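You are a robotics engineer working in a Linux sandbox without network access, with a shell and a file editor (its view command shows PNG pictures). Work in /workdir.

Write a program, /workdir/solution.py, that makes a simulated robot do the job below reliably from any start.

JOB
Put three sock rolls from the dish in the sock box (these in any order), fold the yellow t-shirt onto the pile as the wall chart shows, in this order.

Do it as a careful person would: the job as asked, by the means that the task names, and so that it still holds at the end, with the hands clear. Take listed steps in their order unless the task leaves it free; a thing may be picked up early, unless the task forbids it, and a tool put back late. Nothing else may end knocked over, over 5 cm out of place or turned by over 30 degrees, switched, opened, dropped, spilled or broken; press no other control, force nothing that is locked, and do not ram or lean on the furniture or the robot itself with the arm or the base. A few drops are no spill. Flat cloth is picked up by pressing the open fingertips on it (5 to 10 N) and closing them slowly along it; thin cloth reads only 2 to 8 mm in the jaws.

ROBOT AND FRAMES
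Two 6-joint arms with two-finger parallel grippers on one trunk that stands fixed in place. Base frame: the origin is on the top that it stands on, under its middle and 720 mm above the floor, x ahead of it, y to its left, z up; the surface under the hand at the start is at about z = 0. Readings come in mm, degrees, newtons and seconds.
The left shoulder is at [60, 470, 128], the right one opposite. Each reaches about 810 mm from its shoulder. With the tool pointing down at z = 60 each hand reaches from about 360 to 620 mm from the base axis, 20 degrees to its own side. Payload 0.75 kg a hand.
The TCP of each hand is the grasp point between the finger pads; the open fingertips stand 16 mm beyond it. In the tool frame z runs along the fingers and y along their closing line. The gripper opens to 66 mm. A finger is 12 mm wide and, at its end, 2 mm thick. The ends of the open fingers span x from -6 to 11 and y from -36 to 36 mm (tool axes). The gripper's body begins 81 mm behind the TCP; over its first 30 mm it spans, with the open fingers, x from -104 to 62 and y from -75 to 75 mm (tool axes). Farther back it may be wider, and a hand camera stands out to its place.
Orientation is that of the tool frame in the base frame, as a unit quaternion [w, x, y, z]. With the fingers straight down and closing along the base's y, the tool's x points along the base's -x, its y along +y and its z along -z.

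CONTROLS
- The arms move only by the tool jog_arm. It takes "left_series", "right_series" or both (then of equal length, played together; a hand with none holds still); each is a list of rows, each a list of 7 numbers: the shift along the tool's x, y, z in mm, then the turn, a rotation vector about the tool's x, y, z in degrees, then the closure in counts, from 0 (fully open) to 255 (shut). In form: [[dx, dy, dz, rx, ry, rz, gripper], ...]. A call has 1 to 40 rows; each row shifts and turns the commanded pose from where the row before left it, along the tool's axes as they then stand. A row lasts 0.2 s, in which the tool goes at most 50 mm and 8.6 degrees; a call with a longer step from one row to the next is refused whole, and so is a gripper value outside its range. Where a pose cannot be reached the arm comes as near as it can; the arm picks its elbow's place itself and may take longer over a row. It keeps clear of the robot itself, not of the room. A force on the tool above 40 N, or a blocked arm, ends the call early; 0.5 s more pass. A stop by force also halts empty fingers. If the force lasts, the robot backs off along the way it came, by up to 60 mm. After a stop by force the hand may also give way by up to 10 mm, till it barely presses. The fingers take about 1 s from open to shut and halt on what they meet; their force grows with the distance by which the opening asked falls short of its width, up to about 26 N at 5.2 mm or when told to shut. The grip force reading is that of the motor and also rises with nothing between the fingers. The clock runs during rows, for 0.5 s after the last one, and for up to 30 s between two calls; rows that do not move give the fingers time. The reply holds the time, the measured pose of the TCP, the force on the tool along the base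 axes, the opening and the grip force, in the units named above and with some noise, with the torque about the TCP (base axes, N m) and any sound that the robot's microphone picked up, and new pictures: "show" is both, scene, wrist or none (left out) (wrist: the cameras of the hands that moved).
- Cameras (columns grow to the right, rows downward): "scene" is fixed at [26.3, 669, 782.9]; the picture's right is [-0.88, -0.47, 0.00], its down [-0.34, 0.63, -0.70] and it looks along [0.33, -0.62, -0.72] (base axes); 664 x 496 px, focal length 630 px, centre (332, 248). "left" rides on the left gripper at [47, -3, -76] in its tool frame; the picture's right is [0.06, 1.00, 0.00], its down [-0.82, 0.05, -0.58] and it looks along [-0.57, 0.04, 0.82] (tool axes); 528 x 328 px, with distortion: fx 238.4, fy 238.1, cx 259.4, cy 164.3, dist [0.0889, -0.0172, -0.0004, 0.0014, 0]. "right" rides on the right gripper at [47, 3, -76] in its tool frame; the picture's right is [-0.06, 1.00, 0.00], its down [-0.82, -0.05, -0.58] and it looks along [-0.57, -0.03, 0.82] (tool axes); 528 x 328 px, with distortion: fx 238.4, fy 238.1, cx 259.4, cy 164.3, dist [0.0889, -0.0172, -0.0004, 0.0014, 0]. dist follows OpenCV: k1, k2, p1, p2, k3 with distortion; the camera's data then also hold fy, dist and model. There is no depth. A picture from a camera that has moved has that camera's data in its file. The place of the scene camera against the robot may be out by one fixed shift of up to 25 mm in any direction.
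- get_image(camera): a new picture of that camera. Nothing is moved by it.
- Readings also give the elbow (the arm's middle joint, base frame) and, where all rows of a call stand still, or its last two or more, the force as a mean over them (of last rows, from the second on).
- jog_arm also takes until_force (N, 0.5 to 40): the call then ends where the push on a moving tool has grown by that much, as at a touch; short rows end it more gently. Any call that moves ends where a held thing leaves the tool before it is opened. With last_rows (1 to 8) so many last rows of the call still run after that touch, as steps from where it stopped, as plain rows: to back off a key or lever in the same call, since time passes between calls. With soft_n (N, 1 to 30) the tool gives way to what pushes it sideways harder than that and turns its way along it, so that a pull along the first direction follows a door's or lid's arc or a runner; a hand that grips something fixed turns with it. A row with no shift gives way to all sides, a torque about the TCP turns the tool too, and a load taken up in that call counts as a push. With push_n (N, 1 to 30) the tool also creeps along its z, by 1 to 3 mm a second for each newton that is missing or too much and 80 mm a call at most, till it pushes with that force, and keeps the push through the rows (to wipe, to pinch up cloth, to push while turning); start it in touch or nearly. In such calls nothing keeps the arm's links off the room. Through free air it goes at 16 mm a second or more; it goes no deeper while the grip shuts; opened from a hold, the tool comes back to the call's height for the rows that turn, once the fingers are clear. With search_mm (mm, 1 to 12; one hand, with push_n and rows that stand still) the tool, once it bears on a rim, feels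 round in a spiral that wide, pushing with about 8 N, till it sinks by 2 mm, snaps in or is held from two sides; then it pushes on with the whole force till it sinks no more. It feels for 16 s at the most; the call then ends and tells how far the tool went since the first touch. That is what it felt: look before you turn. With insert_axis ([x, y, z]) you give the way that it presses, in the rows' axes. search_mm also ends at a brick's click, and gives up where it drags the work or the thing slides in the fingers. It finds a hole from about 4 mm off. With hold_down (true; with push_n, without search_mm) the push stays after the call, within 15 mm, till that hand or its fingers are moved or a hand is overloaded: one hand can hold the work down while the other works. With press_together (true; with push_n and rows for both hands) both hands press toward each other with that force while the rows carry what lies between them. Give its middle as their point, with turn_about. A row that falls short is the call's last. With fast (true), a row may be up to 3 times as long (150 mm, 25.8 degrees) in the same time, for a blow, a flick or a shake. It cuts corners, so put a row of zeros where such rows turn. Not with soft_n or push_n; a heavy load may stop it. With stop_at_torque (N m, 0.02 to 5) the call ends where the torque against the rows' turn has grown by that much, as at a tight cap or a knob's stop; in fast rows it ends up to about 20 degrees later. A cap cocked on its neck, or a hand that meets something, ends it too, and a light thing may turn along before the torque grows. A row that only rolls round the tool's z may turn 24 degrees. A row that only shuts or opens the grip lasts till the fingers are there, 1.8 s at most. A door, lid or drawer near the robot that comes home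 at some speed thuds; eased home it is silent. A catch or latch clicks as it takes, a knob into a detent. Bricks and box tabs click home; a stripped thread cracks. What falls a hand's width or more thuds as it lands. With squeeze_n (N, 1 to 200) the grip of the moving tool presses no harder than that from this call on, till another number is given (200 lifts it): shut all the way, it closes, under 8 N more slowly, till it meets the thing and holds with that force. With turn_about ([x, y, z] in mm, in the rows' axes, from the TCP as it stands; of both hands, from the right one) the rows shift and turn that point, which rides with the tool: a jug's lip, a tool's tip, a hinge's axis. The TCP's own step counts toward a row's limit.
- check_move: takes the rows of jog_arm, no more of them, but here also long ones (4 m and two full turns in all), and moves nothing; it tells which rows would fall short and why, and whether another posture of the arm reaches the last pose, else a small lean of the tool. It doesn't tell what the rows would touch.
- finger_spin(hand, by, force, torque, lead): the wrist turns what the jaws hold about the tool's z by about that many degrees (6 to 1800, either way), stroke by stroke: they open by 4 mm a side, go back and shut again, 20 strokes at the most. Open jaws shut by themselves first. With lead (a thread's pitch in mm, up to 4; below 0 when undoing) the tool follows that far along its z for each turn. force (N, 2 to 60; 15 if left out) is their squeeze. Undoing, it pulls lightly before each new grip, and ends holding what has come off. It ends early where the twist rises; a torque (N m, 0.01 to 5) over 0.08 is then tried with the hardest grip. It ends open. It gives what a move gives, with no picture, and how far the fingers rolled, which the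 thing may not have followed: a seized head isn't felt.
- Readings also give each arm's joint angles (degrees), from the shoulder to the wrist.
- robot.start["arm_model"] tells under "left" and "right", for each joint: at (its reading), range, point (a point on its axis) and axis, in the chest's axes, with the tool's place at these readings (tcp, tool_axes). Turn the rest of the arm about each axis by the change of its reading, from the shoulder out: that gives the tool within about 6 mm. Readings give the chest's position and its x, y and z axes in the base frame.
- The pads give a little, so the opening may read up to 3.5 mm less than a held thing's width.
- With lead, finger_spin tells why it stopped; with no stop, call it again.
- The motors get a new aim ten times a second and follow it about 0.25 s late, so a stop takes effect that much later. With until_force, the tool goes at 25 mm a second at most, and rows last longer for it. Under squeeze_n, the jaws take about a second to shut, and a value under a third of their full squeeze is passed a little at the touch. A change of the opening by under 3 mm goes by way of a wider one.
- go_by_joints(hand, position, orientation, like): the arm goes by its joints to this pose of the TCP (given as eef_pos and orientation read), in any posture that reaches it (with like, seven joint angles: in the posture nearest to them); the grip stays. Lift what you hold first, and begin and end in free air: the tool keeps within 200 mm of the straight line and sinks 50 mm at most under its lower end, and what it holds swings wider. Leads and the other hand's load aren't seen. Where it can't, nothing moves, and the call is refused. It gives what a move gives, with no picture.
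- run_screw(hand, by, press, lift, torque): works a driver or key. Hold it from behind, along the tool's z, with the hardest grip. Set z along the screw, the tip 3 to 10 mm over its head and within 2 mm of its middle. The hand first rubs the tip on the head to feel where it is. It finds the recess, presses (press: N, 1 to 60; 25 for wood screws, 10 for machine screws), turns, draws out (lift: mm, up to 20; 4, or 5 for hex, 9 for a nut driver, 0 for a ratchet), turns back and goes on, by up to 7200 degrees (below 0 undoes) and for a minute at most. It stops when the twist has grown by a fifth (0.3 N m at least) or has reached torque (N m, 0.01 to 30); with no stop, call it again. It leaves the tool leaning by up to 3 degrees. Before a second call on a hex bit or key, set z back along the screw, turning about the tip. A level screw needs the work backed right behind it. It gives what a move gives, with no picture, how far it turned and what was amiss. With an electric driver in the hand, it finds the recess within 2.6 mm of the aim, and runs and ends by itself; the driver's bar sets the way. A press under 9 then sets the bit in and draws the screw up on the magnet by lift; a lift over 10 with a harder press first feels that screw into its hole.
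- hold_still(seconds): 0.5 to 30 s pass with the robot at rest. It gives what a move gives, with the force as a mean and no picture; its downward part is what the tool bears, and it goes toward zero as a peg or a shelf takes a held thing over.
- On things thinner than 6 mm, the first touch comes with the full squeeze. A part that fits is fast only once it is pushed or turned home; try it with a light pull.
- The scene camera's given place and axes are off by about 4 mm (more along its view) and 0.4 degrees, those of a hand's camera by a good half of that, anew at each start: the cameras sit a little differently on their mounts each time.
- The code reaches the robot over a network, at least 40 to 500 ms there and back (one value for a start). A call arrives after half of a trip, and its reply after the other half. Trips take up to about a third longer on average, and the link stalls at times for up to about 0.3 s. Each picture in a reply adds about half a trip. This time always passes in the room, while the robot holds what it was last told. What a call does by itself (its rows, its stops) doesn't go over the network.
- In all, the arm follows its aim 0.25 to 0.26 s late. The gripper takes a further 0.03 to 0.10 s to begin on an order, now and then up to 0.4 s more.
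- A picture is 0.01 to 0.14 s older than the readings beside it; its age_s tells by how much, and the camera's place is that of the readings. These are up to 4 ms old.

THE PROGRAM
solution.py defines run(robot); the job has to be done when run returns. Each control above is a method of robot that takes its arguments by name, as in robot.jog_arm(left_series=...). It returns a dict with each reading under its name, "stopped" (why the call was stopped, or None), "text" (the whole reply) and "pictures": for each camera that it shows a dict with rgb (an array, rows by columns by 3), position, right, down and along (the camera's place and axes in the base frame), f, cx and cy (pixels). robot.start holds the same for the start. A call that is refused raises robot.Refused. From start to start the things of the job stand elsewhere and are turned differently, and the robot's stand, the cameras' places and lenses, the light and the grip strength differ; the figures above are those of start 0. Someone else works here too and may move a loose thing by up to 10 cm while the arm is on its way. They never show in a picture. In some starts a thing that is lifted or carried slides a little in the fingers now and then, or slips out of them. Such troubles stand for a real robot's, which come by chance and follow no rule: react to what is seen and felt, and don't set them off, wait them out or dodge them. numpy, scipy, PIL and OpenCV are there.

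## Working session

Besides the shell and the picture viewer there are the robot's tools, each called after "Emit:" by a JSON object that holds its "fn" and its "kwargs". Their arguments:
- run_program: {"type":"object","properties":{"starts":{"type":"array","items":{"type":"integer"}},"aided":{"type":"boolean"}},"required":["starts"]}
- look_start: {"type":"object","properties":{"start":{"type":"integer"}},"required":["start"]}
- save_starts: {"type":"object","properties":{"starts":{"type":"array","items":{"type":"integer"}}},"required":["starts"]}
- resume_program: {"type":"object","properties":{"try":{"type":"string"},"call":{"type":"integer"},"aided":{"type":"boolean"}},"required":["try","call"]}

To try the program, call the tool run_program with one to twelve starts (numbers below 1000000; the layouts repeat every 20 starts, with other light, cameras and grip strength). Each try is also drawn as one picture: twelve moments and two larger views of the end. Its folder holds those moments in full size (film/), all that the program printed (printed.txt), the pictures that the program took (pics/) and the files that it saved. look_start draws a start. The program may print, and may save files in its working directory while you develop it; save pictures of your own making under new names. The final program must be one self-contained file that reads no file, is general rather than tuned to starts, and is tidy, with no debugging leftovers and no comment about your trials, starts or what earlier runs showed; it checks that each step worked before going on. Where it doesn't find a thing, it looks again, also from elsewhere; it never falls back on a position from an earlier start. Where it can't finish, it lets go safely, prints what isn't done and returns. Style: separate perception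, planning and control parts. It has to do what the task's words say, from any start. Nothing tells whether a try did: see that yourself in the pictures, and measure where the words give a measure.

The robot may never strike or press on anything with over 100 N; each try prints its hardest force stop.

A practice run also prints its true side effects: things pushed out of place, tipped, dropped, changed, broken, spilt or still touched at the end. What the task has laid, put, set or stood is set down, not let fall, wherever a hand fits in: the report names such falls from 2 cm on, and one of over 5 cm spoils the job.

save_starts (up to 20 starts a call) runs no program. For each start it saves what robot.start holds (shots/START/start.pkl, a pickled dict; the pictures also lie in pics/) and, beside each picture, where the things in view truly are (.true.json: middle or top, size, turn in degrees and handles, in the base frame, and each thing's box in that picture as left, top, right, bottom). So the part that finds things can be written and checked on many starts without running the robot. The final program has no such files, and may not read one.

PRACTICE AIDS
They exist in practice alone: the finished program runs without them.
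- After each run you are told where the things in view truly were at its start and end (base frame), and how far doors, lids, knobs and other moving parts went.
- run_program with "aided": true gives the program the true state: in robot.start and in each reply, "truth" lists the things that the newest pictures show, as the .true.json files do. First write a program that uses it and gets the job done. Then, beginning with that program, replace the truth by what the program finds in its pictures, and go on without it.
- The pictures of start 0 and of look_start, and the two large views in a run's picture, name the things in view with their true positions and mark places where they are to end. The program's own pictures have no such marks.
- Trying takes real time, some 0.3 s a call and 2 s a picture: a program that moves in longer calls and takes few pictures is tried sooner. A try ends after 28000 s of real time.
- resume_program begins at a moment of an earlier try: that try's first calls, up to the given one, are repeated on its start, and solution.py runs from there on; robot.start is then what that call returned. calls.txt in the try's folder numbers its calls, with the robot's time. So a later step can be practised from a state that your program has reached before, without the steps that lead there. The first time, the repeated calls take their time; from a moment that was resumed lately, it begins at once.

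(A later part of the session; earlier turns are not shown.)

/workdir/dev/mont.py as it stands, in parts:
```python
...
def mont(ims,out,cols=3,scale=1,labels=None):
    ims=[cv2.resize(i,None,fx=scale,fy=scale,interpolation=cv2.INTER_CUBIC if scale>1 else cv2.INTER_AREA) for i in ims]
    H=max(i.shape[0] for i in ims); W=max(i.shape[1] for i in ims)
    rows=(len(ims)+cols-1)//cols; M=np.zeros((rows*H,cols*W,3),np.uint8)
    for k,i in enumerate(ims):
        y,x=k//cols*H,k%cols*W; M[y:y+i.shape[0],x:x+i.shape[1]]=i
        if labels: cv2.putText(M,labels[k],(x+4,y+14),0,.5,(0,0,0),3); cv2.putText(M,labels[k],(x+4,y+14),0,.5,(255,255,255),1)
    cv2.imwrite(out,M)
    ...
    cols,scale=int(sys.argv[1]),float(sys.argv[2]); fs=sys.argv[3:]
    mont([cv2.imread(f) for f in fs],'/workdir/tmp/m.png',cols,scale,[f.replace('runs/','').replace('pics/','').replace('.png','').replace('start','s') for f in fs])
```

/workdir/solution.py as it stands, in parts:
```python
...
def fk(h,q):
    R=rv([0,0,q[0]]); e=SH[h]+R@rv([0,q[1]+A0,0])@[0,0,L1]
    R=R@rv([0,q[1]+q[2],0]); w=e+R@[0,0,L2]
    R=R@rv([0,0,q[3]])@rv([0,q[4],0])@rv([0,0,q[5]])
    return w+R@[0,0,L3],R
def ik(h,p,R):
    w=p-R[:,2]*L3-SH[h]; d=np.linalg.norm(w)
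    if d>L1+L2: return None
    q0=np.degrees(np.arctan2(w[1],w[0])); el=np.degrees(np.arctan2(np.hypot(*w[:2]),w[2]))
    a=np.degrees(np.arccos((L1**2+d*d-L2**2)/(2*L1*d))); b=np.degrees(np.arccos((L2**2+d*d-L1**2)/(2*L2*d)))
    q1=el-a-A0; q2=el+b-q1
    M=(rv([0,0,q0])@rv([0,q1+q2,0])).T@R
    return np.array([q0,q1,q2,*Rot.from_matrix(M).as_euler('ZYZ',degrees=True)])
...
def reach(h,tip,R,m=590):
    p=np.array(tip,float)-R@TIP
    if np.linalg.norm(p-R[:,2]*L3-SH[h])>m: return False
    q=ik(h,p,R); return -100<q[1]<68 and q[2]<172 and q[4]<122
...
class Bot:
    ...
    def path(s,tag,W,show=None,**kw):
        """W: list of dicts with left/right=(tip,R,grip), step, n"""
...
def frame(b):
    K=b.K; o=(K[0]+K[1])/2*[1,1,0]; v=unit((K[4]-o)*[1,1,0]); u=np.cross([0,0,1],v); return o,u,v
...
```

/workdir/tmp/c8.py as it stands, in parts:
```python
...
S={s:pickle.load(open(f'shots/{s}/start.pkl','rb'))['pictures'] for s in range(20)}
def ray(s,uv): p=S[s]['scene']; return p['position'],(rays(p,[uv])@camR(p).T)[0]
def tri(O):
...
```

```bash
mkdir -p /workdir/src; cd /workdir; df -h . | tail -1
cat > src/10_geometry.py <<'E'
# ---------------------------------------------------------------------------
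# Geometry
# ---------------------------------------------------------------------------

UP = np.array([0.0, 0.0, 1.0])
TIP = np.array([2.5, 0.0, 16.0])  # middle of the fingertips from the TCP, tool axes

Pose = namedtuple("Pose", "tip axes")


def turn(x=0.0, y=0.0, z=0.0):
    """Rotation matrix of a rotation vector in degrees."""
    return cv2.Rodrigues(np.radians([x, y, z]).astype(float))[0]


def turn_between(first, second):
    """Rotation vector in degrees, in the first frame's axes, that leads to the second."""
    return Rotation.from_matrix(first.T @ second).as_rotvec(degrees=True)


def length(vector):
    return float(np.linalg.norm(vector))


def unit(vector):
    return vector / max(length(vector), 1e-9)


def heading(vector):
    return float(np.degrees(np.arctan2(vector[1], vector[0])))


def direction(angle):
    return np.array([np.cos(np.radians(angle)), np.sin(np.radians(angle)), 0.0])


def wrap(angle, period=360.0):
    return (angle + period / 2) % period - period / 2


def at_height(point, z=0.0):
    return np.array([point[0], point[1], z], float)


class Frame:
    """A level frame on the table: 'along' points at its yaw, 'across' to the left of that."""

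    def __init__(self, origin, yaw):
        self.origin, self.yaw = at_height(origin), wrap(yaw)
        self.along, self.across = direction(yaw), direction(yaw + 90)

    def point(self, along, across=0.0, z=0.0):
        return self.origin + along * self.along + across * self.across + z * UP

    def local(self, points):
        """The along and across coordinates of base-frame points."""
        offset = np.asarray(points)[..., :2] - self.origin[:2]
        return offset @ self.along[:2], offset @ self.across[:2]


class Arm:
    """Kinematics of one arm. Joints: base, shoulder, elbow, forearm roll, wrist, tool roll."""

    UPPER, FORE, HAND, SLANT = 305.94, 300.0, 199.8, 11.31
    REACH = 590.0  # shoulder to wrist, short of a straight elbow
    ELBOW_ROOM = 80.0  # how far the elbow may stand outside its shoulder
    BODY = np.array([[x, y, -97.0] for x in (-104, 62) for y in (-75, 75)])
    TILTS = np.array([(p, l) for p in range(-40, 91) for l in range(-50, 51, 2)], float)
    TILTED = Rotation.from_euler("YX", TILTS * [-1, 1], degrees=True).as_matrix() * [-1, 1, -1]

    def __init__(self, side):
        self.side = side
        self.shoulder = np.array([60.0, 470.0 * side, 128.0])
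        self.offsets = np.zeros(6)  # true joint angles less their readings

    def forward(self, q):
        base = turn(z=q[0])
        elbow = self.shoulder + self.UPPER * (base @ turn(y=q[1] + self.SLANT))[:, 2]
        forearm = base @ turn(y=q[1] + q[2])
        axes = forearm @ turn(z=q[3]) @ turn(y=q[4]) @ turn(z=q[5])
        return Pose(elbow + self.FORE * forearm[:, 2] + axes @ (TIP + self.HAND * UP), axes)

    def inverse(self, pose):
        base, shoulder, elbow, _ = self._place_wrist(*pose)
        hand = (turn(z=base) @ turn(y=shoulder + elbow)).T @ pose.axes
        wrist = [np.arctan2(hand[1, 2], hand[0, 2]), np.arccos(np.clip(hand[2, 2], -1, 1)),
                 np.arctan2(hand[2, 1], -hand[2, 0])]
        return np.array([base, shoulder, elbow, *np.degrees(wrist)])

    def _place_wrist(self, tip, axes):
        """The first three joint angles and the wrist's distance, for one or many tool axes."""
        x, y, z = (tip - axes @ (TIP + self.HAND * UP) - self.shoulder).T
        span = np.sqrt(x * x + y * y + z * z)
        excess = self.UPPER ** 2 - self.FORE ** 2
        upper = np.degrees(np.arccos(np.clip((span ** 2 + excess) / (2 * self.UPPER * span), -1, 1)))
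        fore = np.degrees(np.arccos(np.clip((span ** 2 - excess) / (2 * self.FORE * span), -1, 1)))
        shoulder = np.degrees(np.arctan2(np.hypot(x, y), z)) - upper - self.SLANT
        return np.degrees(np.arctan2(y, x)), shoulder, upper + fore + self.SLANT, span

    def pose(self, tip, yaw, pitch=0.0, lean=0.0):
        """The pose at this fingertip place whose tilt is nearest to the one asked and in reach.

        The jaws close across the yaw. Pitch points the fingers toward the yaw and keeps both
        tips level; lean points them to the left of it.
        """
        axes = turn(z=yaw) @ self.TILTED
        base, shoulder, elbow, span = self._place_wrist(tip, axes)
        azimuth, slope = np.radians(base), np.radians(shoulder + elbow)
        forearm = np.c_[np.sin(slope) * np.cos(azimuth), np.sin(slope) * np.sin(azimuth), np.cos(slope)]
        bend = np.degrees(np.arccos(np.clip((forearm * axes[:, :, 2]).sum(1), -1, 1)))
        outward = self.side * self.UPPER * np.sin(np.radians(shoulder + self.SLANT)) * np.sin(azimuth)
        lowest = tip[2] + (axes[:, 2] @ self.BODY.T).min(1)
        faults = [span - self.REACH, shoulder - 66, elbow - 170, bend - 120, 15 - bend,
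                  outward - self.ELBOW_ROOM, 25 - lowest]
        cost = (self.TILTS - [pitch, lean]) ** 2 @ [1, 3] + 1e3 * np.maximum(faults, 0).sum(0)
        return Pose(np.array(tip, float), axes[cost.argmin()])

    def azimuth(self, point):
        return heading(point[:2] - self.shoulder[:2])

    def mirrored(self, q):
        """This arm's version of a posture of the left arm."""
        return np.array(q, float) * [self.side, 1, 1, self.side, 1, self.side]
E
cat > src/00_head.py <<'E'
"""Put the sock rolls in their box, then fold the yellow t-shirt onto the pile.

Lengths are in mm, angles in degrees, forces in newtons, places in the base frame.
"""
import re
from collections import namedtuple
from itertools import combinations

import cv2
import numpy as np
from scipy.optimize import least_squares
from scipy.spatial.transform import Rotation
E
cat > src/40_control.py <<'E'
# ---------------------------------------------------------------------------
# Control
# ---------------------------------------------------------------------------

WIDE = 66.0  # the jaws' full opening
ROW_SHIFT, ROW_TURN, ROWS_PER_CALL = 49.5, 8.5, 40

Sample = namedtuple("Sample", "joints gap touching")


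class Obstructed(Exception):
    """A move ended on a force stop or a blocked arm."""


class Hand:
    """One gripper: its readings, its aim, and the rows that lead it there."""

    def __init__(self, name, side, reading):
        self.name, self.side, self.arm = name, side, Arm(side)
        self.reading = reading
        self.gap = self.width if self.width > 15 else 0.0
        self.resync()

    def resync(self):
        """Take the measured pose for the commanded one, as the robot does after a stop."""
        self.command = self.read_pose
        self.joints = self.arm.inverse(self.command)
        self.sense = np.zeros(6)

    @property
    def read_pose(self):
        axes = Rotation.from_quat(np.roll(self.reading[self.name + "_orientation"], -1)).as_matrix()
        return Pose(self.reading[self.name + "_eef_pos"] + axes @ TIP, axes)

    @property
    def tip(self):
        return self.arm.forward(self.arm.inverse(self.read_pose) + self.arm.offsets).tip

    @property
    def aim(self):
        return self.arm.forward(self.joints + self.arm.offsets)

    @property
    def width(self):
        return self.reading[self.name + "_width"]

    @property
    def force(self):
        now = self.reading[self.name + "_wrist_force"]
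        return np.array(self.reading.get(self.name + "_mean force", now))

    def shifted(self, shift):
        return Pose(self.aim.tip + shift, self.aim.axes)

    def lag(self):
        """By how much the soft joints trail their command, from weight and friction."""
        q, sense = self.joints, self.sense
        lever = np.sin(np.radians([q[1] + Arm.SLANT, q[1] + q[2]])).mean()
        sag = np.array([0, 0.6 - 2.1 * lever, 0.2 * lever - 0.15, 0, 0, 0])
        friction = np.array([0.2, 0.3 + lever, 0.75 - 0.7 * lever, 0.2, 0.2, 0.2])
        return sag + friction * sense

    def next_row(self, sample):
        """The row toward a sample, and whether it gets there."""
        if not sample.touching:
            self.sense = np.clip(self.sense + (sample.joints - self.joints) / 0.3, -1, 1)
        self.joints = sample.joints
        old, new = self.command, self.arm.forward(self.joints + self.lag())
        tcp = old.tip - old.axes @ TIP
        shift = old.axes.T @ (new.tip - new.axes @ TIP - tcp)
        twist = turn_between(old.axes, new.axes)
        if sample.gap != self.gap and length(shift) < 0.5:
            shift[0] += 1.0  # a row that only works the jaws would wait for them
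        share = 1 / max(1.0, length(shift) / ROW_SHIFT, length(twist) / ROW_TURN)
        shift, twist = np.round(shift * share, 4), np.round(twist * share, 4)
        axes = old.axes @ turn(*twist)
        self.command, self.gap = Pose(tcp + old.axes @ shift + axes @ TIP, axes), sample.gap
        counts = int(np.clip(round(255 * (1 - self.gap / WIDE)), 0, 255))
        return [*shift.tolist(), *twist.tolist(), counts], share == 1


class Motion:
    """A path for one or both hands, put together leg by leg and then run."""

    def __init__(self, rig, hands):
        self.rig = rig
        self.samples = [{hand: Sample(hand.joints, hand.gap, False) for hand in hands}]

    def _add(self, rows, joints_at, gap, touching=False):
        last = self.samples[-1]
        for t in np.arange(1, rows + 1) / rows:
            self.samples.append({
                hand: Sample(joints_at[hand](t) if hand in joints_at else was.joints,
                             was.gap if gap is None else was.gap + t * (gap - was.gap), touching)
                for hand, was in last.items()})
        return self

    def line(self, goals, gap=None, step=42.0, rows=1, touching=False):
        """Take the fingertips straight to their poses, by at most step a row."""
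        def leg(arm, start, shift, twist):
            return lambda t: arm.inverse(
                Pose(start.tip + t * shift, start.axes @ turn(*t * twist))) - arm.offsets

        legs = {}
        for hand, goal in goals.items():
            start = hand.arm.forward(self.samples[-1][hand].joints + hand.arm.offsets)
            shift, twist = goal.tip - start.tip, turn_between(start.axes, goal.axes)
            rows = max(rows, int(np.ceil(max(length(shift) / step, length(twist) / 8))))
            legs[hand] = leg(hand.arm, start, shift, twist)
        return self._add(rows, legs, gap, touching)

    def swing(self, goals, gap=None):
        """Go to the poses through free air with every joint turning evenly."""
        def leg(start, end):
            return lambda t: start + t * (end - start)

        legs, rows = {}, 1
        for hand, goal in goals.items():
            legs[hand] = leg(self.samples[-1][hand].joints, hand.arm.inverse(goal) - hand.arm.offsets)
            way = [hand.arm.forward(legs[hand](t)) for t in np.linspace(0, 1, 7)]
            for a, b in zip(way, way[1:]):
                pace = max(length(b.tip - a.tip) / 46, length(turn_between(a.axes, b.axes)) / 8.2)
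                rows = max(rows, int(np.ceil(6 * pace)))
        return self._add(rows, legs, gap)

    def rest(self, rows=2, gap=None):
        return self._add(rows, {}, gap)

    def run(self, **options):
        todo = self.samples[1:]
        while todo:
            series, done_before, done = {hand: [] for hand in todo[0]}, [], 0
            while done < len(todo) and len(done_before) < ROWS_PER_CALL:
                steps = {hand: hand.next_row(sample) for hand, sample in todo[done].items()}
                for hand, (row, _) in steps.items():
                    series[hand].append(row)
                done_before.append(done)
                done += all(arrived for _, arrived in steps.values())
            stop = self.rig.jog(series, **options)
            if stop:
                row = re.search(r"row (\d+)", stop)
                done = done_before[min(int(row.group(1)), len(done_before)) - 1 if row else -1]
                for hand in series:
                    hand.command, hand.gap = hand.read_pose, todo[done][hand].gap
                if "left the tool" not in stop:
                    for hand in series:
                        hand.resync()
                    raise Obstructed(stop)
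            todo = todo[done:]


class Rig:
    """The robot with its two hands."""

    def __init__(self, robot):
        self.robot = robot
        self.left, self.right = Hand("left", 1, robot.start), Hand("right", -1, robot.start)
        self.hands = (self.left, self.right)

    def motion(self, hands):
        return Motion(self, hands)

    def jog(self, series, **options):
        reply = self.robot.jog_arm(**{hand.name + "_series": rows for hand, rows in series.items()},
                                   **options)
        for hand in self.hands:
            hand.reading = reply
        return reply["stopped"]

    def look(self, hand):
        picture = self.robot.get_image(camera=hand.name)["pictures"][hand.name]
        return View(picture, hand.arm, hand.arm.inverse(hand.read_pose), hand.width)
E
cat > src/20_perception.py <<'E'
class View:
    def __init__(self, picture, arm, joints, gap):
        self.picture, self.arm, self.joints, self.gap = picture, arm, joints, gap
E
cat > dev/proxy.py <<'E'
# ===== dev logging =====
import os, sys, time, pickle, traceback
np.set_printoptions(precision=1, suppress=True, linewidth=220)
cv2.setNumThreads(1)
START = int(re.findall(r'start(\d+)', os.getcwd())[-1]) if 'start' in os.getcwd() else -1
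def log(*a):
    if START < 0: return print(*a)
    with open('log.txt', 'a') as f: print(*a, file=f)
class Proxy:
    me = None
    def __init__(s, robot):
        s.r, s.n, s.t0, s.truth, s.rig = robot, 0, time.time(), {}, None
        s.Refused = robot.Refused; s.start = robot.start; Proxy.me = s
        if 'left_width' not in s.start: s.start = robot.hold_still(seconds=0.5); s.n = 1
        s.last = s.start; s.rec('start', s.start)
    def tag(s):
        f = sys._getframe(2); names = []
        while f and len(names) < 2:
            n = f.f_code.co_name
            if n not in ('jog', 'run', 'look', '_run') and n[0] != '<': names.append(n)
            f = f.f_back
        return '.'.join(names[::-1])
    def rec(s, tag, r, rows=0):
        d = {k: v for k, v in {**{k: v for k, v in s.last.items() if k not in ('pictures', 'truth')}, **r}.items() if k != 'arm_model'}; d['tag'] = tag; d['n'] = s.n
        d['pictures'] = {c: dict(p, rgb=cv2.imencode('.png' if c != 'scene' else '.jpg', p['rgb'])[1]) for c, p in (r.get('pictures') or {}).items()}
        if s.rig: d['offsets'] = {h.name: h.arm.offsets.copy() for h in s.rig.hands}; d['aim'] = {h.name: (h.joints.copy(), h.sense.copy(), h.gap) for h in s.rig.hands}
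        for t in r.get('truth') or []: s.truth[t['name']] = t
        with open('log.pkl', 'ab') as f: pickle.dump(d, f)
        out = []
        if 'left_width' in r:
            s.last = r
            for h in (s.rig.hands if s.rig else []):
                h.reading = r; out.append(f"| {h.name[0]} {h.tip.round().astype(int)} e{(h.tip - h.aim.tip).round().astype(int)} F{h.force.round().astype(int)} w{h.width}")
        log(s.n, tag, f"r{rows} t{r.get('time_s')} real{time.time() - s.t0:.0f}" if out else '', (r.get('stopped') or '')[:70], *out); s.n += 1
    def jog_arm(s, **k):
        r = s.r.jog_arm(**k); s.rec(s.tag(), r, len(k.get('left_series') or k['right_series'])); return r
    def get_image(s, **k):
        r = s.r.get_image(**k); s.rec(s.tag() + ' img', r); return r
    def hold_still(s, **k):
        r = s.r.hold_still(**k); s.rec(s.tag(), r); return r
def snap(tag, cam='scene'):
    s = Proxy.me; r = s.r.get_image(camera=cam); s.rec('snap ' + tag, r)
    S = s.truth.get('small yellow t-shirt')
    if S and any(t['name'] == S['name'] for t in r.get('truth') or []): log('    truth', np.array(S['own_corners'] + [S['neck']]).astype(int).tolist(), 'top', S['top_z'], 'c', S['centre'])
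_init = Rig.__init__
def _rig_init(self, robot): _init(self, robot); robot.rig = self
Rig.__init__ = _rig_init
_run = run
def run(robot):
    try: _run(Proxy(robot))
    except Exception: log(traceback.format_exc()); print(traceback.format_exc()[-400:])
E
cat > build.sh <<'E'
#!/bin/bash
# build.sh [dev files...]  (no args: final)
cd /workdir
python3 - "$@" <<'P'
import sys,glob,re
parts=[open(f).read().strip('\n') for f in sorted(glob.glob('src/*.py'))]
if len(sys.argv)>1: parts+=[open(f).read().strip('\n') for f in sys.argv[1:] if f!='dev']+[open('dev/proxy.py').read()]
t='\n\n\n'.join(parts).rstrip('\n')+'\n'
if len(sys.argv)==1: t=''.join(l for l in t.splitlines(True) if not l.rstrip().endswith('#DEV'))
open('solution.py','w').write(t); compile(t,'solution.py','exec'); print('built',t.count('\n'),'lines')
P
E
chmod +x build.sh
cat > dev/x_survey.py <<'E'
def survey_q():
    A=Arm(1); Q=[]
    for p,y,pi,le in [((330,300,380),-40,10,0),((300,230,300),0,25,0),((430,170,260),-35,45,0),((230,170,260),40,5,0),((480,190,300),-125,10,0),((400,400,330),-95,20,0),((300,250,230),-70,15,0),((420,160,260),70,0,0),((350,330,440),135,-40,0)]:
        Q.append(A.inverse(A.pose(np.array(p,float),y,pi,le)).round())
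    Q.append(np.array([-30,-27,45,10,102,140.]))
    Q.append(np.array([-50,-10,45,5,95,165.]))
    return Q
def run(robot):
    rig=Rig(robot)
    for q in survey_q():
        rig.motion(rig.hands).swing({h:h.arm.forward(h.arm.mirrored(q)) for h in rig.hands}).rest(1).run()
        for h in rig.hands: rig.look(h)
E
./build.sh dev/x_survey.py; python3 - <<'E'
import solution as S, numpy as np
A=S.Arm(1); Q=S.survey_q()
for a,b in zip([Q[0]]+Q,Q):
    P=np.array([A.forward(a+(b-a)*t).tip for t in np.linspace(0,1,20)])
    print(b,A.forward(b).tip,'min z',P[:,2].min().round(),'min y',P[:,1].min().round(),'max x',P[:,0].max().round(),'max y',P[:,1].max().round())
E
```

```text
/dev/vda        252G  1.9G   80G   3% /
built 383 lines
[-31.  -5.  63.  -2. 112.   8.] [333.5 298.  378.2] min z 378.0 min y 298.0 max x 333.0 max y 298.0
[-58. -13.  91.  21.  88. -56.] [300.1 228.  299.7] min z 300.0 min y 228.0 max x 333.0 max y 298.0
[-41.  -6. 100.   6.  42.  -9.] [428.8 169.1 255.5] min z 256.0 min y 169.0 max x 429.0 max y 228.0
[ -63.   -2.   83.    5.  100. -102.] [229.8 172.2 261.7] min z 244.0 min y 153.0 max x 429.0 max y 172.0
[-25.  27.  38. -22. 103.  90.] [481.2 189.3 296.8] min z 262.0 min y 150.0 max x 481.0 max y 189.0
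[  0.   1.  68. -21. 111.  87.] [400.7 400.1 330.3] min z 297.0 min y 189.0 max x 481.0 max y 400.0
[-37. -15. 104.  -8.  79.  33.] [301.  253.1 228.9] min z 229.0 min y 253.0 max x 401.0 max y 400.0
[ -40.   29.   39.    0.  112. -110.] [423.8 161.6 257.9] min z 229.0 min y 162.0 max x 424.0 max y 253.0
[ -12.  -21.   75.  -20.   90. -154.] [349.6 331.9 443.5] min z 258.0 min y 162.0 max x 426.0 max y 332.0
[-30. -27.  45.  10. 102. 140.] [247.6 405.9 602.7] min z 443.0 min y 332.0 max x 350.0 max y 406.0
[-50. -10.  45.   5.  95. 165.] [296.8 218.  543.2] min z 543.0 min y 218.0 max x 297.0 max y 406.0
```

Emit:
{"fn": "run_program", "kwargs": {"starts": [20,21,22,23,24,25,26,27,28,29,30,31], "aided": true}}

```text
start 20: the program ran to its end; ended at 46 s after 34 calls; force stops 0; side effects: none; picture: runs/007_start20/film.png
truly, at the start (base frame, mm): sock roll middle [462.0, 398.0, 22.0], turned -106.0 degrees; sock box top [284.0, 294.0, 4.0], turned -88.0 degrees; sock roll middle [439.0, 255.0, 22.0], turned -92.0 degrees; sock roll middle [451.0, 327.0, 22.0], turned -99.0 degrees; small yellow t-shirt middle [288.0, -51.0, 32.0], its own corners (two of the hem, then the upper outer ends) [[209.0, -55.0, 1.0], [281.0, -47.0, 1.0], [337.0, -149.0, 1.0], [233.0, 26.0, 1.0]], the middle of its top edge [372.0, -73.0, 5.0], 21% lying open; folded pink t-shirt middle [382.0, -460.0, 31.0], turned -102.0 degrees; folded blue t-shirt middle [389.0, -473.0, 10.0], turned -105.0 degrees; sock box middle [284.0, 294.0, 28.0], turned -88.0 degrees; dish middle [451.0, 327.0, 8.0], turned -99.0 degrees
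truly, at the end (base frame, mm): sock roll middle [462.0, 398.0, 22.0], turned -106.0 degrees; sock box top [284.0, 294.0, 4.0], turned -88.0 degrees; sock roll middle [439.0, 255.0, 22.0], turned -92.0 degrees; sock roll middle [451.0, 327.0, 22.0], turned -99.0 degrees; small yellow t-shirt middle [288.0, -51.0, 32.0], its own corners (two of the hem, then the upper outer ends) [[209.0, -55.0, 1.0], [281.0, -47.0, 1.0], [337.0, -149.0, 1.0], [233.0, 26.0, 1.0]], the middle of its top edge [372.0, -73.0, 5.0], 21% lying open

start 21: the program ran to its end; ended at 38 s after 34 calls; force stops 0; side effects: none; picture: runs/007_start21/film.png
truly, at the start (base frame, mm): sock roll middle [456.0, 254.0, 22.0], turned -73.0 degrees; sock box top [271.0, 333.0, 4.0], turned -93.0 degrees; sock roll middle [432.0, 396.0, 22.0], turned -87.0 degrees; sock roll middle [444.0, 325.0, 22.0], turned -80.0 degrees; small yellow t-shirt middle [288.0, -51.0, 32.0], its own corners (two of the hem, then the upper outer ends) [[209.0, -55.0, 1.0], [281.0, -47.0, 1.0], [337.0, -149.0, 1.0], [233.0, 26.0, 1.0]], the middle of its top edge [372.0, -73.0, 5.0], 21% lying open; folded pink t-shirt middle [399.0, -445.0, 31.0], turned -72.0 degrees; folded blue t-shirt middle [412.0, -445.0, 10.0], turned -75.0 degrees; sock box middle [271.0, 333.0, 28.0], turned -93.0 degrees; dish middle [444.0, 325.0, 8.0], turned -80.0 degrees
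truly, at the end (base frame, mm): sock roll middle [456.0, 254.0, 22.0], turned -73.0 degrees; sock box top [271.0, 333.0, 4.0], turned -93.0 degrees; sock roll middle [432.0, 396.0, 22.0], turned -87.0 degrees; sock roll middle [444.0, 325.0, 22.0], turned -80.0 degrees; small yellow t-shirt middle [288.0, -51.0, 32.0], its own corners (two of the hem, then the upper outer ends) [[209.0, -55.0, 1.0], [281.0, -47.0, 1.0], [337.0, -149.0, 1.0], [233.0, 26.0, 1.0]], the middle of its top edge [372.0, -73.0, 5.0], 21% lying open

start 22: the program ran to its end; ended at 54 s after 34 calls; force stops 0; side effects: none; picture: runs/007_start22/film.png
truly, at the start (base frame, mm): sock roll middle [430.0, 243.0, 22.0], turned -92.0 degrees; sock box top [285.0, 340.0, 4.0], turned -90.0 degrees; sock roll middle [442.0, 314.0, 22.0], turned -99.0 degrees; sock roll middle [454.0, 385.0, 22.0], turned -106.0 degrees; small yellow t-shirt middle [282.0, -69.0, 32.0], its own corners (two of the hem, then the upper outer ends) [[361.0, -65.0, 1.0], [289.0, -73.0, 1.0], [233.0, 29.0, 1.0], [337.0, -146.0, 1.0]], the middle of its top edge [198.0, -47.0, 5.0], 20% lying open; folded pink t-shirt middle [282.0, -434.0, 31.0], turned -93.0 degrees; folded blue t-shirt middle [287.0, -448.0, 10.0], turned -97.0 degrees; sock box middle [285.0, 340.0, 28.0], turned -90.0 degrees; dish middle [442.0, 314.0, 8.0], turned -99.0 degrees
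truly, at the end (base frame, mm): sock roll middle [430.0, 243.0, 22.0], turned -92.0 degrees; sock box top [285.0, 340.0, 4.0], turned -90.0 degrees; sock roll middle [442.0, 314.0, 22.0], turned -99.0 degrees; sock roll middle [454.0, 385.0, 22.0], turned -106.0 degrees; small yellow t-shirt middle [282.0, -69.0, 32.0], its own corners (two of the hem, then the upper outer ends) [[361.0, -65.0, 1.0], [289.0, -73.0, 1.0], [233.0, 29.0, 1.0], [337.0, -146.0, 1.0]], the middle of its top edge [198.0, -47.0, 5.0], 20% lying open

start 23: the program ran to its end; ended at 40 s after 34 calls; force stops 0; side effects: none; picture: runs/007_start23/film.png
truly, at the start (base frame, mm): sock roll middle [466.0, 246.0, 22.0], turned -82.0 degrees; sock box top [277.0, 336.0, 4.0], turned -96.0 degrees; sock roll middle [463.0, 390.0, 22.0], turned -96.0 degrees; sock roll middle [464.0, 318.0, 22.0], turned -89.0 degrees; small yellow t-shirt middle [288.0, -51.0, 32.0], its own corners (two of the hem, then the upper outer ends) [[209.0, -55.0, 1.0], [281.0, -47.0, 1.0], [337.0, -149.0, 1.0], [233.0, 26.0, 1.0]], the middle of its top edge [372.0, -73.0, 5.0], 21% lying open; folded pink t-shirt middle [420.0, -439.0, 31.0], turned -95.0 degrees; folded blue t-shirt middle [430.0, -453.0, 10.0], turned -98.0 degrees; sock box middle [277.0, 336.0, 28.0], turned -96.0 degrees; dish middle [464.0, 318.0, 8.0], turned -89.0 degrees
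truly, at the end (base frame, mm): sock roll middle [466.0, 246.0, 22.0], turned -82.0 degrees; sock box top [277.0, 336.0, 4.0], turned -96.0 degrees; sock roll middle [463.0, 390.0, 22.0], turned -96.0 degrees; sock roll middle [464.0, 318.0, 22.0], turned -89.0 degrees; small yellow t-shirt middle [288.0, -51.0, 32.0], its own corners (two of the hem, then the upper outer ends) [[209.0, -55.0, 1.0], [281.0, -47.0, 1.0], [337.0, -149.0, 1.0], [233.0, 26.0, 1.0]], the middle of its top edge [372.0, -73.0, 5.0], 21% lying open

start 24: the program ran to its end; ended at 41 s after 34 calls; force stops 0; side effects: none; picture: runs/007_start24/film.png
truly, at the start (base frame, mm): sock roll middle [455.0, 398.0, 22.0], turned -90.0 degrees; sock box top [272.0, 305.0, 4.0], turned -75.0 degrees; sock roll middle [464.0, 327.0, 22.0], turned -83.0 degrees; sock roll middle [473.0, 256.0, 22.0], turned -76.0 degrees; small yellow t-shirt middle [288.0, -51.0, 32.0], its own corners (two of the hem, then the upper outer ends) [[209.0, -55.0, 1.0], [281.0, -47.0, 1.0], [337.0, -149.0, 1.0], [233.0, 26.0, 1.0]], the middle of its top edge [372.0, -73.0, 5.0], 21% lying open; folded pink t-shirt middle [357.0, -435.0, 31.0], turned -104.0 degrees; folded blue t-shirt middle [365.0, -447.0, 10.0], turned -107.0 degrees; sock box middle [272.0, 305.0, 28.0], turned -75.0 degrees; dish middle [464.0, 327.0, 8.0], turned -83.0 degrees
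truly, at the end (base frame, mm): sock roll middle [455.0, 398.0, 22.0], turned -90.0 degrees; sock box top [272.0, 305.0, 4.0], turned -75.0 degrees; sock roll middle [464.0, 327.0, 22.0], turned -83.0 degrees; sock roll middle [473.0, 256.0, 22.0], turned -76.0 degrees; small yellow t-shirt middle [288.0, -51.0, 32.0], its own corners (two of the hem, then the upper outer ends) [[209.0, -55.0, 1.0], [281.0, -47.0, 1.0], [337.0, -149.0, 1.0], [233.0, 26.0, 1.0]], the middle of its top edge [372.0, -73.0, 5.0], 21% lying open

start 25: the program ran to its end; ended at 41 s after 34 calls; force stops 0; side effects: none; picture: runs/007_start25/film.png
truly, at the start (base frame, mm): sock roll middle [448.0, 243.0, 22.0], turned -82.0 degrees; sock box top [274.0, 333.0, 4.0], turned -86.0 degrees; sock roll middle [447.0, 315.0, 22.0], turned -89.0 degrees; sock roll middle [446.0, 387.0, 22.0], turned -96.0 degrees; small yellow t-shirt middle [282.0, -69.0, 32.0], its own corners (two of the hem, then the upper outer ends) [[361.0, -65.0, 1.0], [289.0, -73.0, 1.0], [233.0, 29.0, 1.0], [337.0, -146.0, 1.0]], the middle of its top edge [198.0, -47.0, 5.0], 20% lying open; folded pink t-shirt middle [374.0, -440.0, 31.0], turned -91.0 degrees; folded blue t-shirt middle [384.0, -450.0, 10.0], turned -94.0 degrees; sock box middle [274.0, 333.0, 28.0], turned -86.0 degrees; dish middle [447.0, 315.0, 8.0], turned -89.0 degrees
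truly, at the end (base frame, mm): sock roll middle [448.0, 243.0, 22.0], turned -82.0 degrees; sock box top [274.0, 333.0, 4.0], turned -86.0 degrees; sock roll middle [447.0, 315.0, 22.0], turned -89.0 degrees; sock roll middle [446.0, 387.0, 22.0], turned -96.0 degrees; small yellow t-shirt middle [282.0, -69.0, 32.0], its own corners (two of the hem, then the upper outer ends) [[361.0, -65.0, 1.0], [289.0, -73.0, 1.0], [233.0, 29.0, 1.0], [337.0, -146.0, 1.0]], the middle of its top edge [198.0, -47.0, 5.0], 20% lying open

start 26: the program ran to its end; ended at 56 s after 34 calls; force stops 0; side effects: none; picture: runs/007_start26/film.png
truly, at the start (base frame, mm): sock roll middle [442.0, 262.0, 22.0], turned -93.0 degrees; sock box top [285.0, 340.0, 4.0], turned -90.0 degrees; sock roll middle [454.0, 333.0, 22.0], turned -100.0 degrees; sock roll middle [467.0, 404.0, 22.0], turned -107.0 degrees; small yellow t-shirt middle [288.0, -51.0, 32.0], its own corners (two of the hem, then the upper outer ends) [[209.0, -55.0, 1.0], [281.0, -47.0, 1.0], [337.0, -149.0, 1.0], [233.0, 26.0, 1.0]], the middle of its top edge [372.0, -73.0, 5.0], 21% lying open; folded pink t-shirt middle [431.0, -452.0, 31.0], turned -83.0 degrees; folded blue t-shirt middle [444.0, -454.0, 10.0], turned -85.0 degrees; sock box middle [285.0, 340.0, 28.0], turned -90.0 degrees; dish middle [454.0, 333.0, 8.0], turned -100.0 degrees
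truly, at the end (base frame, mm): sock roll middle [442.0, 262.0, 22.0], turned -93.0 degrees; sock box top [285.0, 340.0, 4.0], turned -90.0 degrees; sock roll middle [454.0, 333.0, 22.0], turned -100.0 degrees; sock roll middle [467.0, 404.0, 22.0], turned -107.0 degrees; small yellow t-shirt middle [288.0, -51.0, 32.0], its own corners (two of the hem, then the upper outer ends) [[209.0, -55.0, 1.0], [281.0, -47.0, 1.0], [337.0, -149.0, 1.0], [233.0, 26.0, 1.0]], the middle of its top edge [372.0, -73.0, 5.0], 21% lying open

start 27: the program ran to its end; ended at 49 s after 34 calls; force stops 0; side effects: none; picture: runs/007_start27/film.png
truly, at the start (base frame, mm): sock roll middle [454.0, 394.0, 22.0], turned -107.0 degrees; sock box top [270.0, 338.0, 4.0], turned -93.0 degrees; sock roll middle [430.0, 252.0, 22.0], turned -93.0 degrees; sock roll middle [442.0, 323.0, 22.0], turned -100.0 degrees; small yellow t-shirt middle [282.0, -69.0, 32.0], its own corners (two of the hem, then the upper outer ends) [[361.0, -65.0, 1.0], [289.0, -73.0, 1.0], [233.0, 29.0, 1.0], [337.0, -146.0, 1.0]], the middle of its top edge [198.0, -47.0, 5.0], 20% lying open; folded pink t-shirt middle [382.0, -448.0, 31.0], turned -102.0 degrees; folded blue t-shirt middle [390.0, -461.0, 10.0], turned -105.0 degrees; sock box middle [270.0, 338.0, 28.0], turned -93.0 degrees; dish middle [442.0, 323.0, 8.0], turned -100.0 degrees
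truly, at the end (base frame, mm): sock roll middle [454.0, 394.0, 22.0], turned -107.0 degrees; sock box top [270.0, 338.0, 4.0], turned -93.0 degrees; sock roll middle [430.0, 252.0, 22.0], turned -93.0 degrees; sock roll middle [442.0, 323.0, 22.0], turned -100.0 degrees; small yellow t-shirt middle [282.0, -69.0, 32.0], its own corners (two of the hem, then the upper outer ends) [[361.0, -65.0, 1.0], [289.0, -73.0, 1.0], [233.0, 29.0, 1.0], [337.0, -146.0, 1.0]], the middle of its top edge [198.0, -47.0, 5.0], 20% lying open

start 28: the program ran to its end; ended at 43 s after 34 calls; force stops 0; side effects: none; picture: runs/007_start28/film.png
truly, at the start (base frame, mm): sock roll middle [463.0, 388.0, 22.0], turned -100.0 degrees; sock box top [278.0, 325.0, 4.0], turned -92.0 degrees; sock roll middle [460.0, 317.0, 22.0], turned -93.0 degrees; sock roll middle [456.0, 245.0, 22.0], turned -86.0 degrees; small yellow t-shirt middle [282.0, -69.0, 32.0], its own corners (two of the hem, then the upper outer ends) [[361.0, -65.0, 1.0], [289.0, -73.0, 1.0], [233.0, 29.0, 1.0], [337.0, -146.0, 1.0]], the middle of its top edge [198.0, -47.0, 5.0], 20% lying open; dish middle [460.0, 317.0, 8.0], turned -93.0 degrees; sock box middle [278.0, 325.0, 28.0], turned -92.0 degrees
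truly, at the end (base frame, mm): sock roll middle [463.0, 388.0, 22.0], turned -100.0 degrees; sock box top [278.0, 325.0, 4.0], turned -92.0 degrees; sock roll middle [460.0, 317.0, 22.0], turned -93.0 degrees; sock roll middle [456.0, 245.0, 22.0], turned -86.0 degrees; small yellow t-shirt middle [282.0, -69.0, 32.0], its own corners (two of the hem, then the upper outer ends) [[361.0, -65.0, 1.0], [289.0, -73.0, 1.0], [233.0, 29.0, 1.0], [337.0, -146.0, 1.0]], the middle of its top edge [198.0, -47.0, 5.0], 20% lying open

start 29: the program ran to its end; ended at 43 s after 34 calls; force stops 0; side effects: none; picture: runs/007_start29/film.png
truly, at the start (base frame, mm): sock roll middle [467.0, 389.0, 22.0], turned -105.0 degrees; sock box top [280.0, 319.0, 4.0], turned -86.0 degrees; sock roll middle [449.0, 247.0, 22.0], turned -91.0 degrees; sock roll middle [458.0, 318.0, 22.0], turned -98.0 degrees; small yellow t-shirt middle [288.0, -51.0, 32.0], its own corners (two of the hem, then the upper outer ends) [[209.0, -55.0, 1.0], [281.0, -47.0, 1.0], [337.0, -149.0, 1.0], [233.0, 26.0, 1.0]], the middle of its top edge [372.0, -73.0, 5.0], 21% lying open; folded pink t-shirt middle [383.0, -457.0, 31.0], turned -106.0 degrees; folded blue t-shirt middle [390.0, -468.0, 10.0], turned -108.0 degrees; sock box middle [280.0, 319.0, 28.0], turned -86.0 degrees; dish middle [458.0, 318.0, 8.0], turned -98.0 degrees
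truly, at the end (base frame, mm): sock roll middle [467.0, 389.0, 22.0], turned -105.0 degrees; sock box top [280.0, 319.0, 4.0], turned -86.0 degrees; sock roll middle [449.0, 247.0, 22.0], turned -91.0 degrees; sock roll middle [458.0, 318.0, 22.0], turned -98.0 degrees; small yellow t-shirt middle [288.0, -51.0, 32.0], its own corners (two of the hem, then the upper outer ends) [[209.0, -55.0, 1.0], [281.0, -47.0, 1.0], [337.0, -149.0, 1.0], [233.0, 26.0, 1.0]], the middle of its top edge [372.0, -73.0, 5.0], 21% lying open

start 30: the program ran to its end; ended at 50 s after 34 calls; force stops 0; side effects: none; picture: runs/007_start30/film.png
truly, at the start (base frame, mm): sock roll middle [444.0, 334.0, 22.0], turned -102.0 degrees; sock box top [285.0, 340.0, 4.0], turned -90.0 degrees; sock roll middle [430.0, 263.0, 22.0], turned -95.0 degrees; sock roll middle [459.0, 404.0, 22.0], turned -109.0 degrees; small yellow t-shirt middle [282.0, -69.0, 32.0], its own corners (two of the hem, then the upper outer ends) [[361.0, -65.0, 1.0], [289.0, -73.0, 1.0], [233.0, 29.0, 1.0], [337.0, -146.0, 1.0]], the middle of its top edge [198.0, -47.0, 5.0], 20% lying open; folded pink t-shirt middle [352.0, -449.0, 31.0], turned -71.0 degrees; folded blue t-shirt middle [365.0, -450.0, 10.0], turned -74.0 degrees; sock box middle [285.0, 340.0, 28.0], turned -90.0 degrees; dish middle [444.0, 334.0, 8.0], turned -102.0 degrees
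truly, at the end (base frame, mm): sock roll middle [444.0, 334.0, 22.0], turned -102.0 degrees; sock box top [285.0, 340.0, 4.0], turned -90.0 degrees; sock roll middle [430.0, 263.0, 22.0], turned -95.0 degrees; sock roll middle [459.0, 404.0, 22.0], turned -109.0 degrees; small yellow t-shirt middle [282.0, -69.0, 32.0], its own corners (two of the hem, then the upper outer ends) [[361.0, -65.0, 1.0], [289.0, -73.0, 1.0], [233.0, 29.0, 1.0], [337.0, -146.0, 1.0]], the middle of its top edge [198.0, -47.0, 5.0], 20% lying open

start 31: the program ran to its end; ended at 46 s after 34 calls; force stops 0; side effects: none; picture: runs/007_start31/film.png
truly, at the start (base frame, mm): sock roll middle [429.0, 328.0, 22.0], turned -93.0 degrees; sock box top [285.0, 333.0, 4.0], turned -88.0 degrees; sock roll middle [425.0, 257.0, 22.0], turned -86.0 degrees; sock roll middle [432.0, 400.0, 22.0], turned -100.0 degrees; small yellow t-shirt middle [288.0, -51.0, 32.0], its own corners (two of the hem, then the upper outer ends) [[209.0, -55.0, 1.0], [281.0, -47.0, 1.0], [337.0, -149.0, 1.0], [233.0, 26.0, 1.0]], the middle of its top edge [372.0, -73.0, 5.0], 21% lying open; folded pink t-shirt middle [301.0, -461.0, 31.0], turned -76.0 degrees; folded blue t-shirt middle [314.0, -460.0, 10.0], turned -79.0 degrees; sock box middle [285.0, 333.0, 28.0], turned -88.0 degrees; dish middle [429.0, 328.0, 8.0], turned -93.0 degrees
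truly, at the end (base frame, mm): sock roll middle [429.0, 328.0, 22.0], turned -93.0 degrees; sock box top [285.0, 333.0, 4.0], turned -88.0 degrees; sock roll middle [425.0, 257.0, 22.0], turned -86.0 degrees; sock roll middle [432.0, 400.0, 22.0], turned -100.0 degrees; small yellow t-shirt middle [288.0, -51.0, 32.0], its own corners (two of the hem, then the upper outer ends) [[209.0, -55.0, 1.0], [281.0, -47.0, 1.0], [337.0, -149.0, 1.0], [233.0, 26.0, 1.0]], the middle of its top edge [372.0, -73.0, 5.0], 21% lying open
```

```bash
cd /workdir; for d in runs/007*; do echo -n "$(stat -c %y $d/solution.py | cut -c12-19)-$(stat -c %y $d/log.txt | cut -c12-19) $(grep -o 'real[0-9]*' $d/log.txt | tail -1); "; done; echo; grep -v img runs/007_start21/log.txt
cat > dev/util.py <<'E'
import pickle,numpy as np,cv2,glob,re,json,sys
sys.path.insert(0,'/workdir')
from scipy.spatial.transform import Rotation as Rot
np.set_printoptions(precision=1,suppress=True,linewidth=220)
class Pic(dict):
    def __getitem__(s,k):
        v=dict.__getitem__(s,k)
        return cv2.imdecode(v,1) if k=='rgb' and v.ndim<3 else v
def load(d):
    L=[]
    with open(d+'/log.pkl','rb') as f:
        while True:
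            try: L.append(pickle.load(f))
            except Exception: break
    for r in L: r['pictures']={c:Pic(p) for c,p in (r.get('pictures') or {}).items()}
    return L
def runs(pats): return [g for pat in pats.split(',') for g in sorted(glob.glob('/workdir/runs/'+pat))]
def name(d): return d.split('/')[-1].replace('_start','s')
def truth0(d):
    s=int(d.split('start')[-1])%20; T={}
    for f in glob.glob(f'/workdir/shots/{s}/pics/*.true.json'):
        for t in json.load(open(f))['things']: T[(t['name'],str(t.get('centre')))]=t
    return list(T.values())
def q2R(q): return Rot.from_quat([q[1],q[2],q[3],q[0]]).as_matrix()
def camR(p): return np.array([p['right'],p['down'],p['along']]).T
def D(p): return np.array(p.get('dist',np.zeros(5)),float)
def project(p,P):
    c=(np.asarray(P,float)-p['position'])@camR(p); z=np.maximum(c[...,2],1e-3); x=c[...,0]/z; y=c[...,1]/z
    k1,k2,p1,p2,k3=D(p); r2=np.minimum(x*x+y*y,3); g=1+k1*r2+k2*r2*r2
    xd=x*g+2*p1*x*y+p2*(r2+2*x*x); yd=y*g+p1*(r2+2*y*y)+2*p2*x*y
    uv=np.stack([xd*p['f']+p['cx'],yd*p.get('fy',p['f'])+p['cy']],-1); uv[(c[...,2]<1)|(r2>=3)]=-1e4
    return uv
def top(p,x0=-50,x1=750,y0=-650,y1=650,res=2,z=0):
    X,Y=np.meshgrid(np.arange(x1,x0,-res),np.arange(y1,y0,-res),indexing='ij')
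    uv=project(p,np.stack([X,Y,X*0+z],-1)).astype(np.float32)
    return cv2.remap(p['rgb'][...,::-1],uv[...,0],uv[...,1],cv2.INTER_CUBIC)
def view(S,r,h,arm=None):
    hand=S.Hand(h,1 if h=='left' else -1,r)
    if arm is None: arm=hand.arm; arm.offsets=r.get('offsets',{}).get(h,np.zeros(6))
    return S.View(r['pictures'][h],arm,hand.joints,hand.width)
def fixed(r,h):
    """picture with calibrated camera place"""
    from kin import fk,ik
    p=Pic(r['pictures'][h])
    if h=='scene' or 'offsets' not in r: return p
    q=ik(h,np.array(r[h+'_eef_pos']),q2R(r[h+'_orientation'])); P0,R0=fk(h,q); P1,R1=fk(h,q+r['offsets'][h]); M=R1@R0.T
    p['position']=P1+M@(p['position']-P0)
    for k in('right','down','along'): p[k]=M@p[k]
    return p
E
cat > dev/show.py <<'E'
"""show.py runs cols scale cam:tagregex[:slice] ... ; top/topl/topr rectified table; pile(l/r) rectified pile; crop/cropp scene crops"""
import sys,re; sys.path.insert(0,'/workdir/dev')
from util import *; from mont import mont
ims=[];lab=[]
for d in runs(sys.argv[1]):
  L=load(d); out=[]
  for a in sys.argv[4:]:
    c,t,*sl=a.split(':',2); k={'top':'scene','topl':'left','topr':'right','crop':'scene','cropp':'scene','pile':'right','zoomp':'scene'}.get(c,c)
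    R=[r for r in L if re.search(t,f"{r['n']} {r['tag']}") and k in r['pictures']]
    if sl: R=eval(f'R[{sl[0]}]')
    for r in R:
        p=fixed(r,k)
        pile=np.array([t for t in truth0(d) if 'pink' in t['name']][0]['centre'])
        if c.startswith('top'): im=top(p,50,680,-330,250,1.5)
        elif c=='pile': im=top(p,pile[0]-175,pile[0]+175,pile[1]-165,pile[1]+165,1,45)
        elif c in('crop','cropp','zoomp'):
            C=[330,-50,60] if c=='crop' else pile+[0,50,70] if c=='cropp' else pile+[0,0,15]; u,v=project(p,C); s=p['f']/np.linalg.norm(p['position']-C)*{'crop':620,'cropp':560,'zoomp':340}[c]/528
            im=cv2.warpAffine(p['rgb'][...,::-1],np.array([[s,0,u-264*s],[0,s,v-190*s]]),(528,380),flags=cv2.INTER_CUBIC|cv2.WARP_INVERSE_MAP)
        else: im=p['rgb'][...,::-1].copy()
        out.append((r['n'],len(out),im,f"{name(d)[3:]} {r['n']} {r['tag'].replace('snap ','')[-22:]}"))
  for o in sorted(out,key=lambda o:o[:2]): ims.append(o[2]); lab.append(o[3])
print(len(ims)); mont(ims,'/workdir/tmp/m.png',int(sys.argv[2]),float(sys.argv[3]),lab)
E
python3 dev/show.py 007_start21 4 0.75 'left:img' 'right:img'
```

```text
22:00:39-22:01:35 real51; 22:00:40-22:01:28 real45; 22:01:07-22:01:59 real49; 22:00:40-22:01:31 real47; 22:00:40-22:01:30 real46; 22:01:09-22:01:51 real40; 22:00:39-22:01:39 real55; 22:01:06-22:01:53 real45; 22:01:05-22:01:52 real44; 22:01:07-22:01:52 real42; 22:01:05-22:01:57 real48; 22:00:39-22:01:35 real52; 
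0 start  
1 _run_module_as_main._run_code r8 t2.2 real2  | l [332 298 378] e[-2  0  0] F[-4  2 -6] w66.0 | r [ 332 -299  378] e[-1 -1  0] F[ 0 -1 -5] w66.0
4 _run_module_as_main._run_code r8 t4.6 real6  | l [299 227 299] e[-1 -1 -1] F[ 3 -4  3] w66.0 | r [ 300 -228  300] e[0 0 0] F[3 6 4] w66.0
7 _run_module_as_main._run_code r7 t6.8 real10  | l [426 169 256] e[-3  0  1] F[1 0 3] w66.0 | r [ 426 -170  253] e[-2 -1 -2] F[0 1 4] w66.0
10 _run_module_as_main._run_code r12 t9.9 real14  | l [230 171 261] e[ 0 -2  0] F[-3  5 -4] w66.0 | r [ 230 -173  261] e[ 0 -1  0] F[-2 -6 -5] w66.0
13 _run_module_as_main._run_code r22 t15.1 real20  | l [480 192 298] e[-1  3  1] F[-9  4 -6] w66.0 | r [ 482 -189  297] e[1 0 0] F[-9 -3 -5] w66.0
16 _run_module_as_main._run_code r8 t17.6 real25  | l [399 403 332] e[-2  3  2] F[ 7 -1  5] w66.0 | r [ 400 -402  335] e[ 0 -2  5] F[7 0 5] w66.0
19 _run_module_as_main._run_code r6 t19.6 real28  | l [300 253 228] e[-1  0 -1] F[ 4 -3  2] w66.0 | r [ 303 -257  226] e[ 2 -4 -3] F[6 3 4] w66.0
22 _run_module_as_main._run_code r19 t24.1 real32  | l [423 162 259] e[0 1 2] F[-9  7 -6] w66.0 | r [ 423 -161  258] e[-1  0  0] F[-9 -9 -6] w66.0
25 _run_module_as_main._run_code r12 t27.3 real36  | l [350 334 443] e[0 2 0] F[ 5 -2  6] w66.0 | r [ 345 -334  444] e[-4 -2  1] F[4 1 6] w66.0
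28 _run_module_as_main._run_code r40 t36.3 real42  | l [245 407 605] e[-3  2  2] F[1 0 0] w66.0 | r [ 244 -400  604] e[-4  6  1] F[ 1  1 -6] w66.0
29 _run_module_as_main._run_code r1 t37.0 real43  | l [245 407 605] e[-3  2  2] F[0 0 2] w66.0 | r [ 244 -400  604] e[-4  6  2] F[ 1  1 -7] w66.0
32 _run_module_as_main._run_code r7 t38.3 real45  | l [259 382 601] e[-38 164  58] F[-1  1  2] w66.0 | r [ 243 -401  606] e[ -54 -183   62] F[ 0 -1 -6] w66.0
22
```

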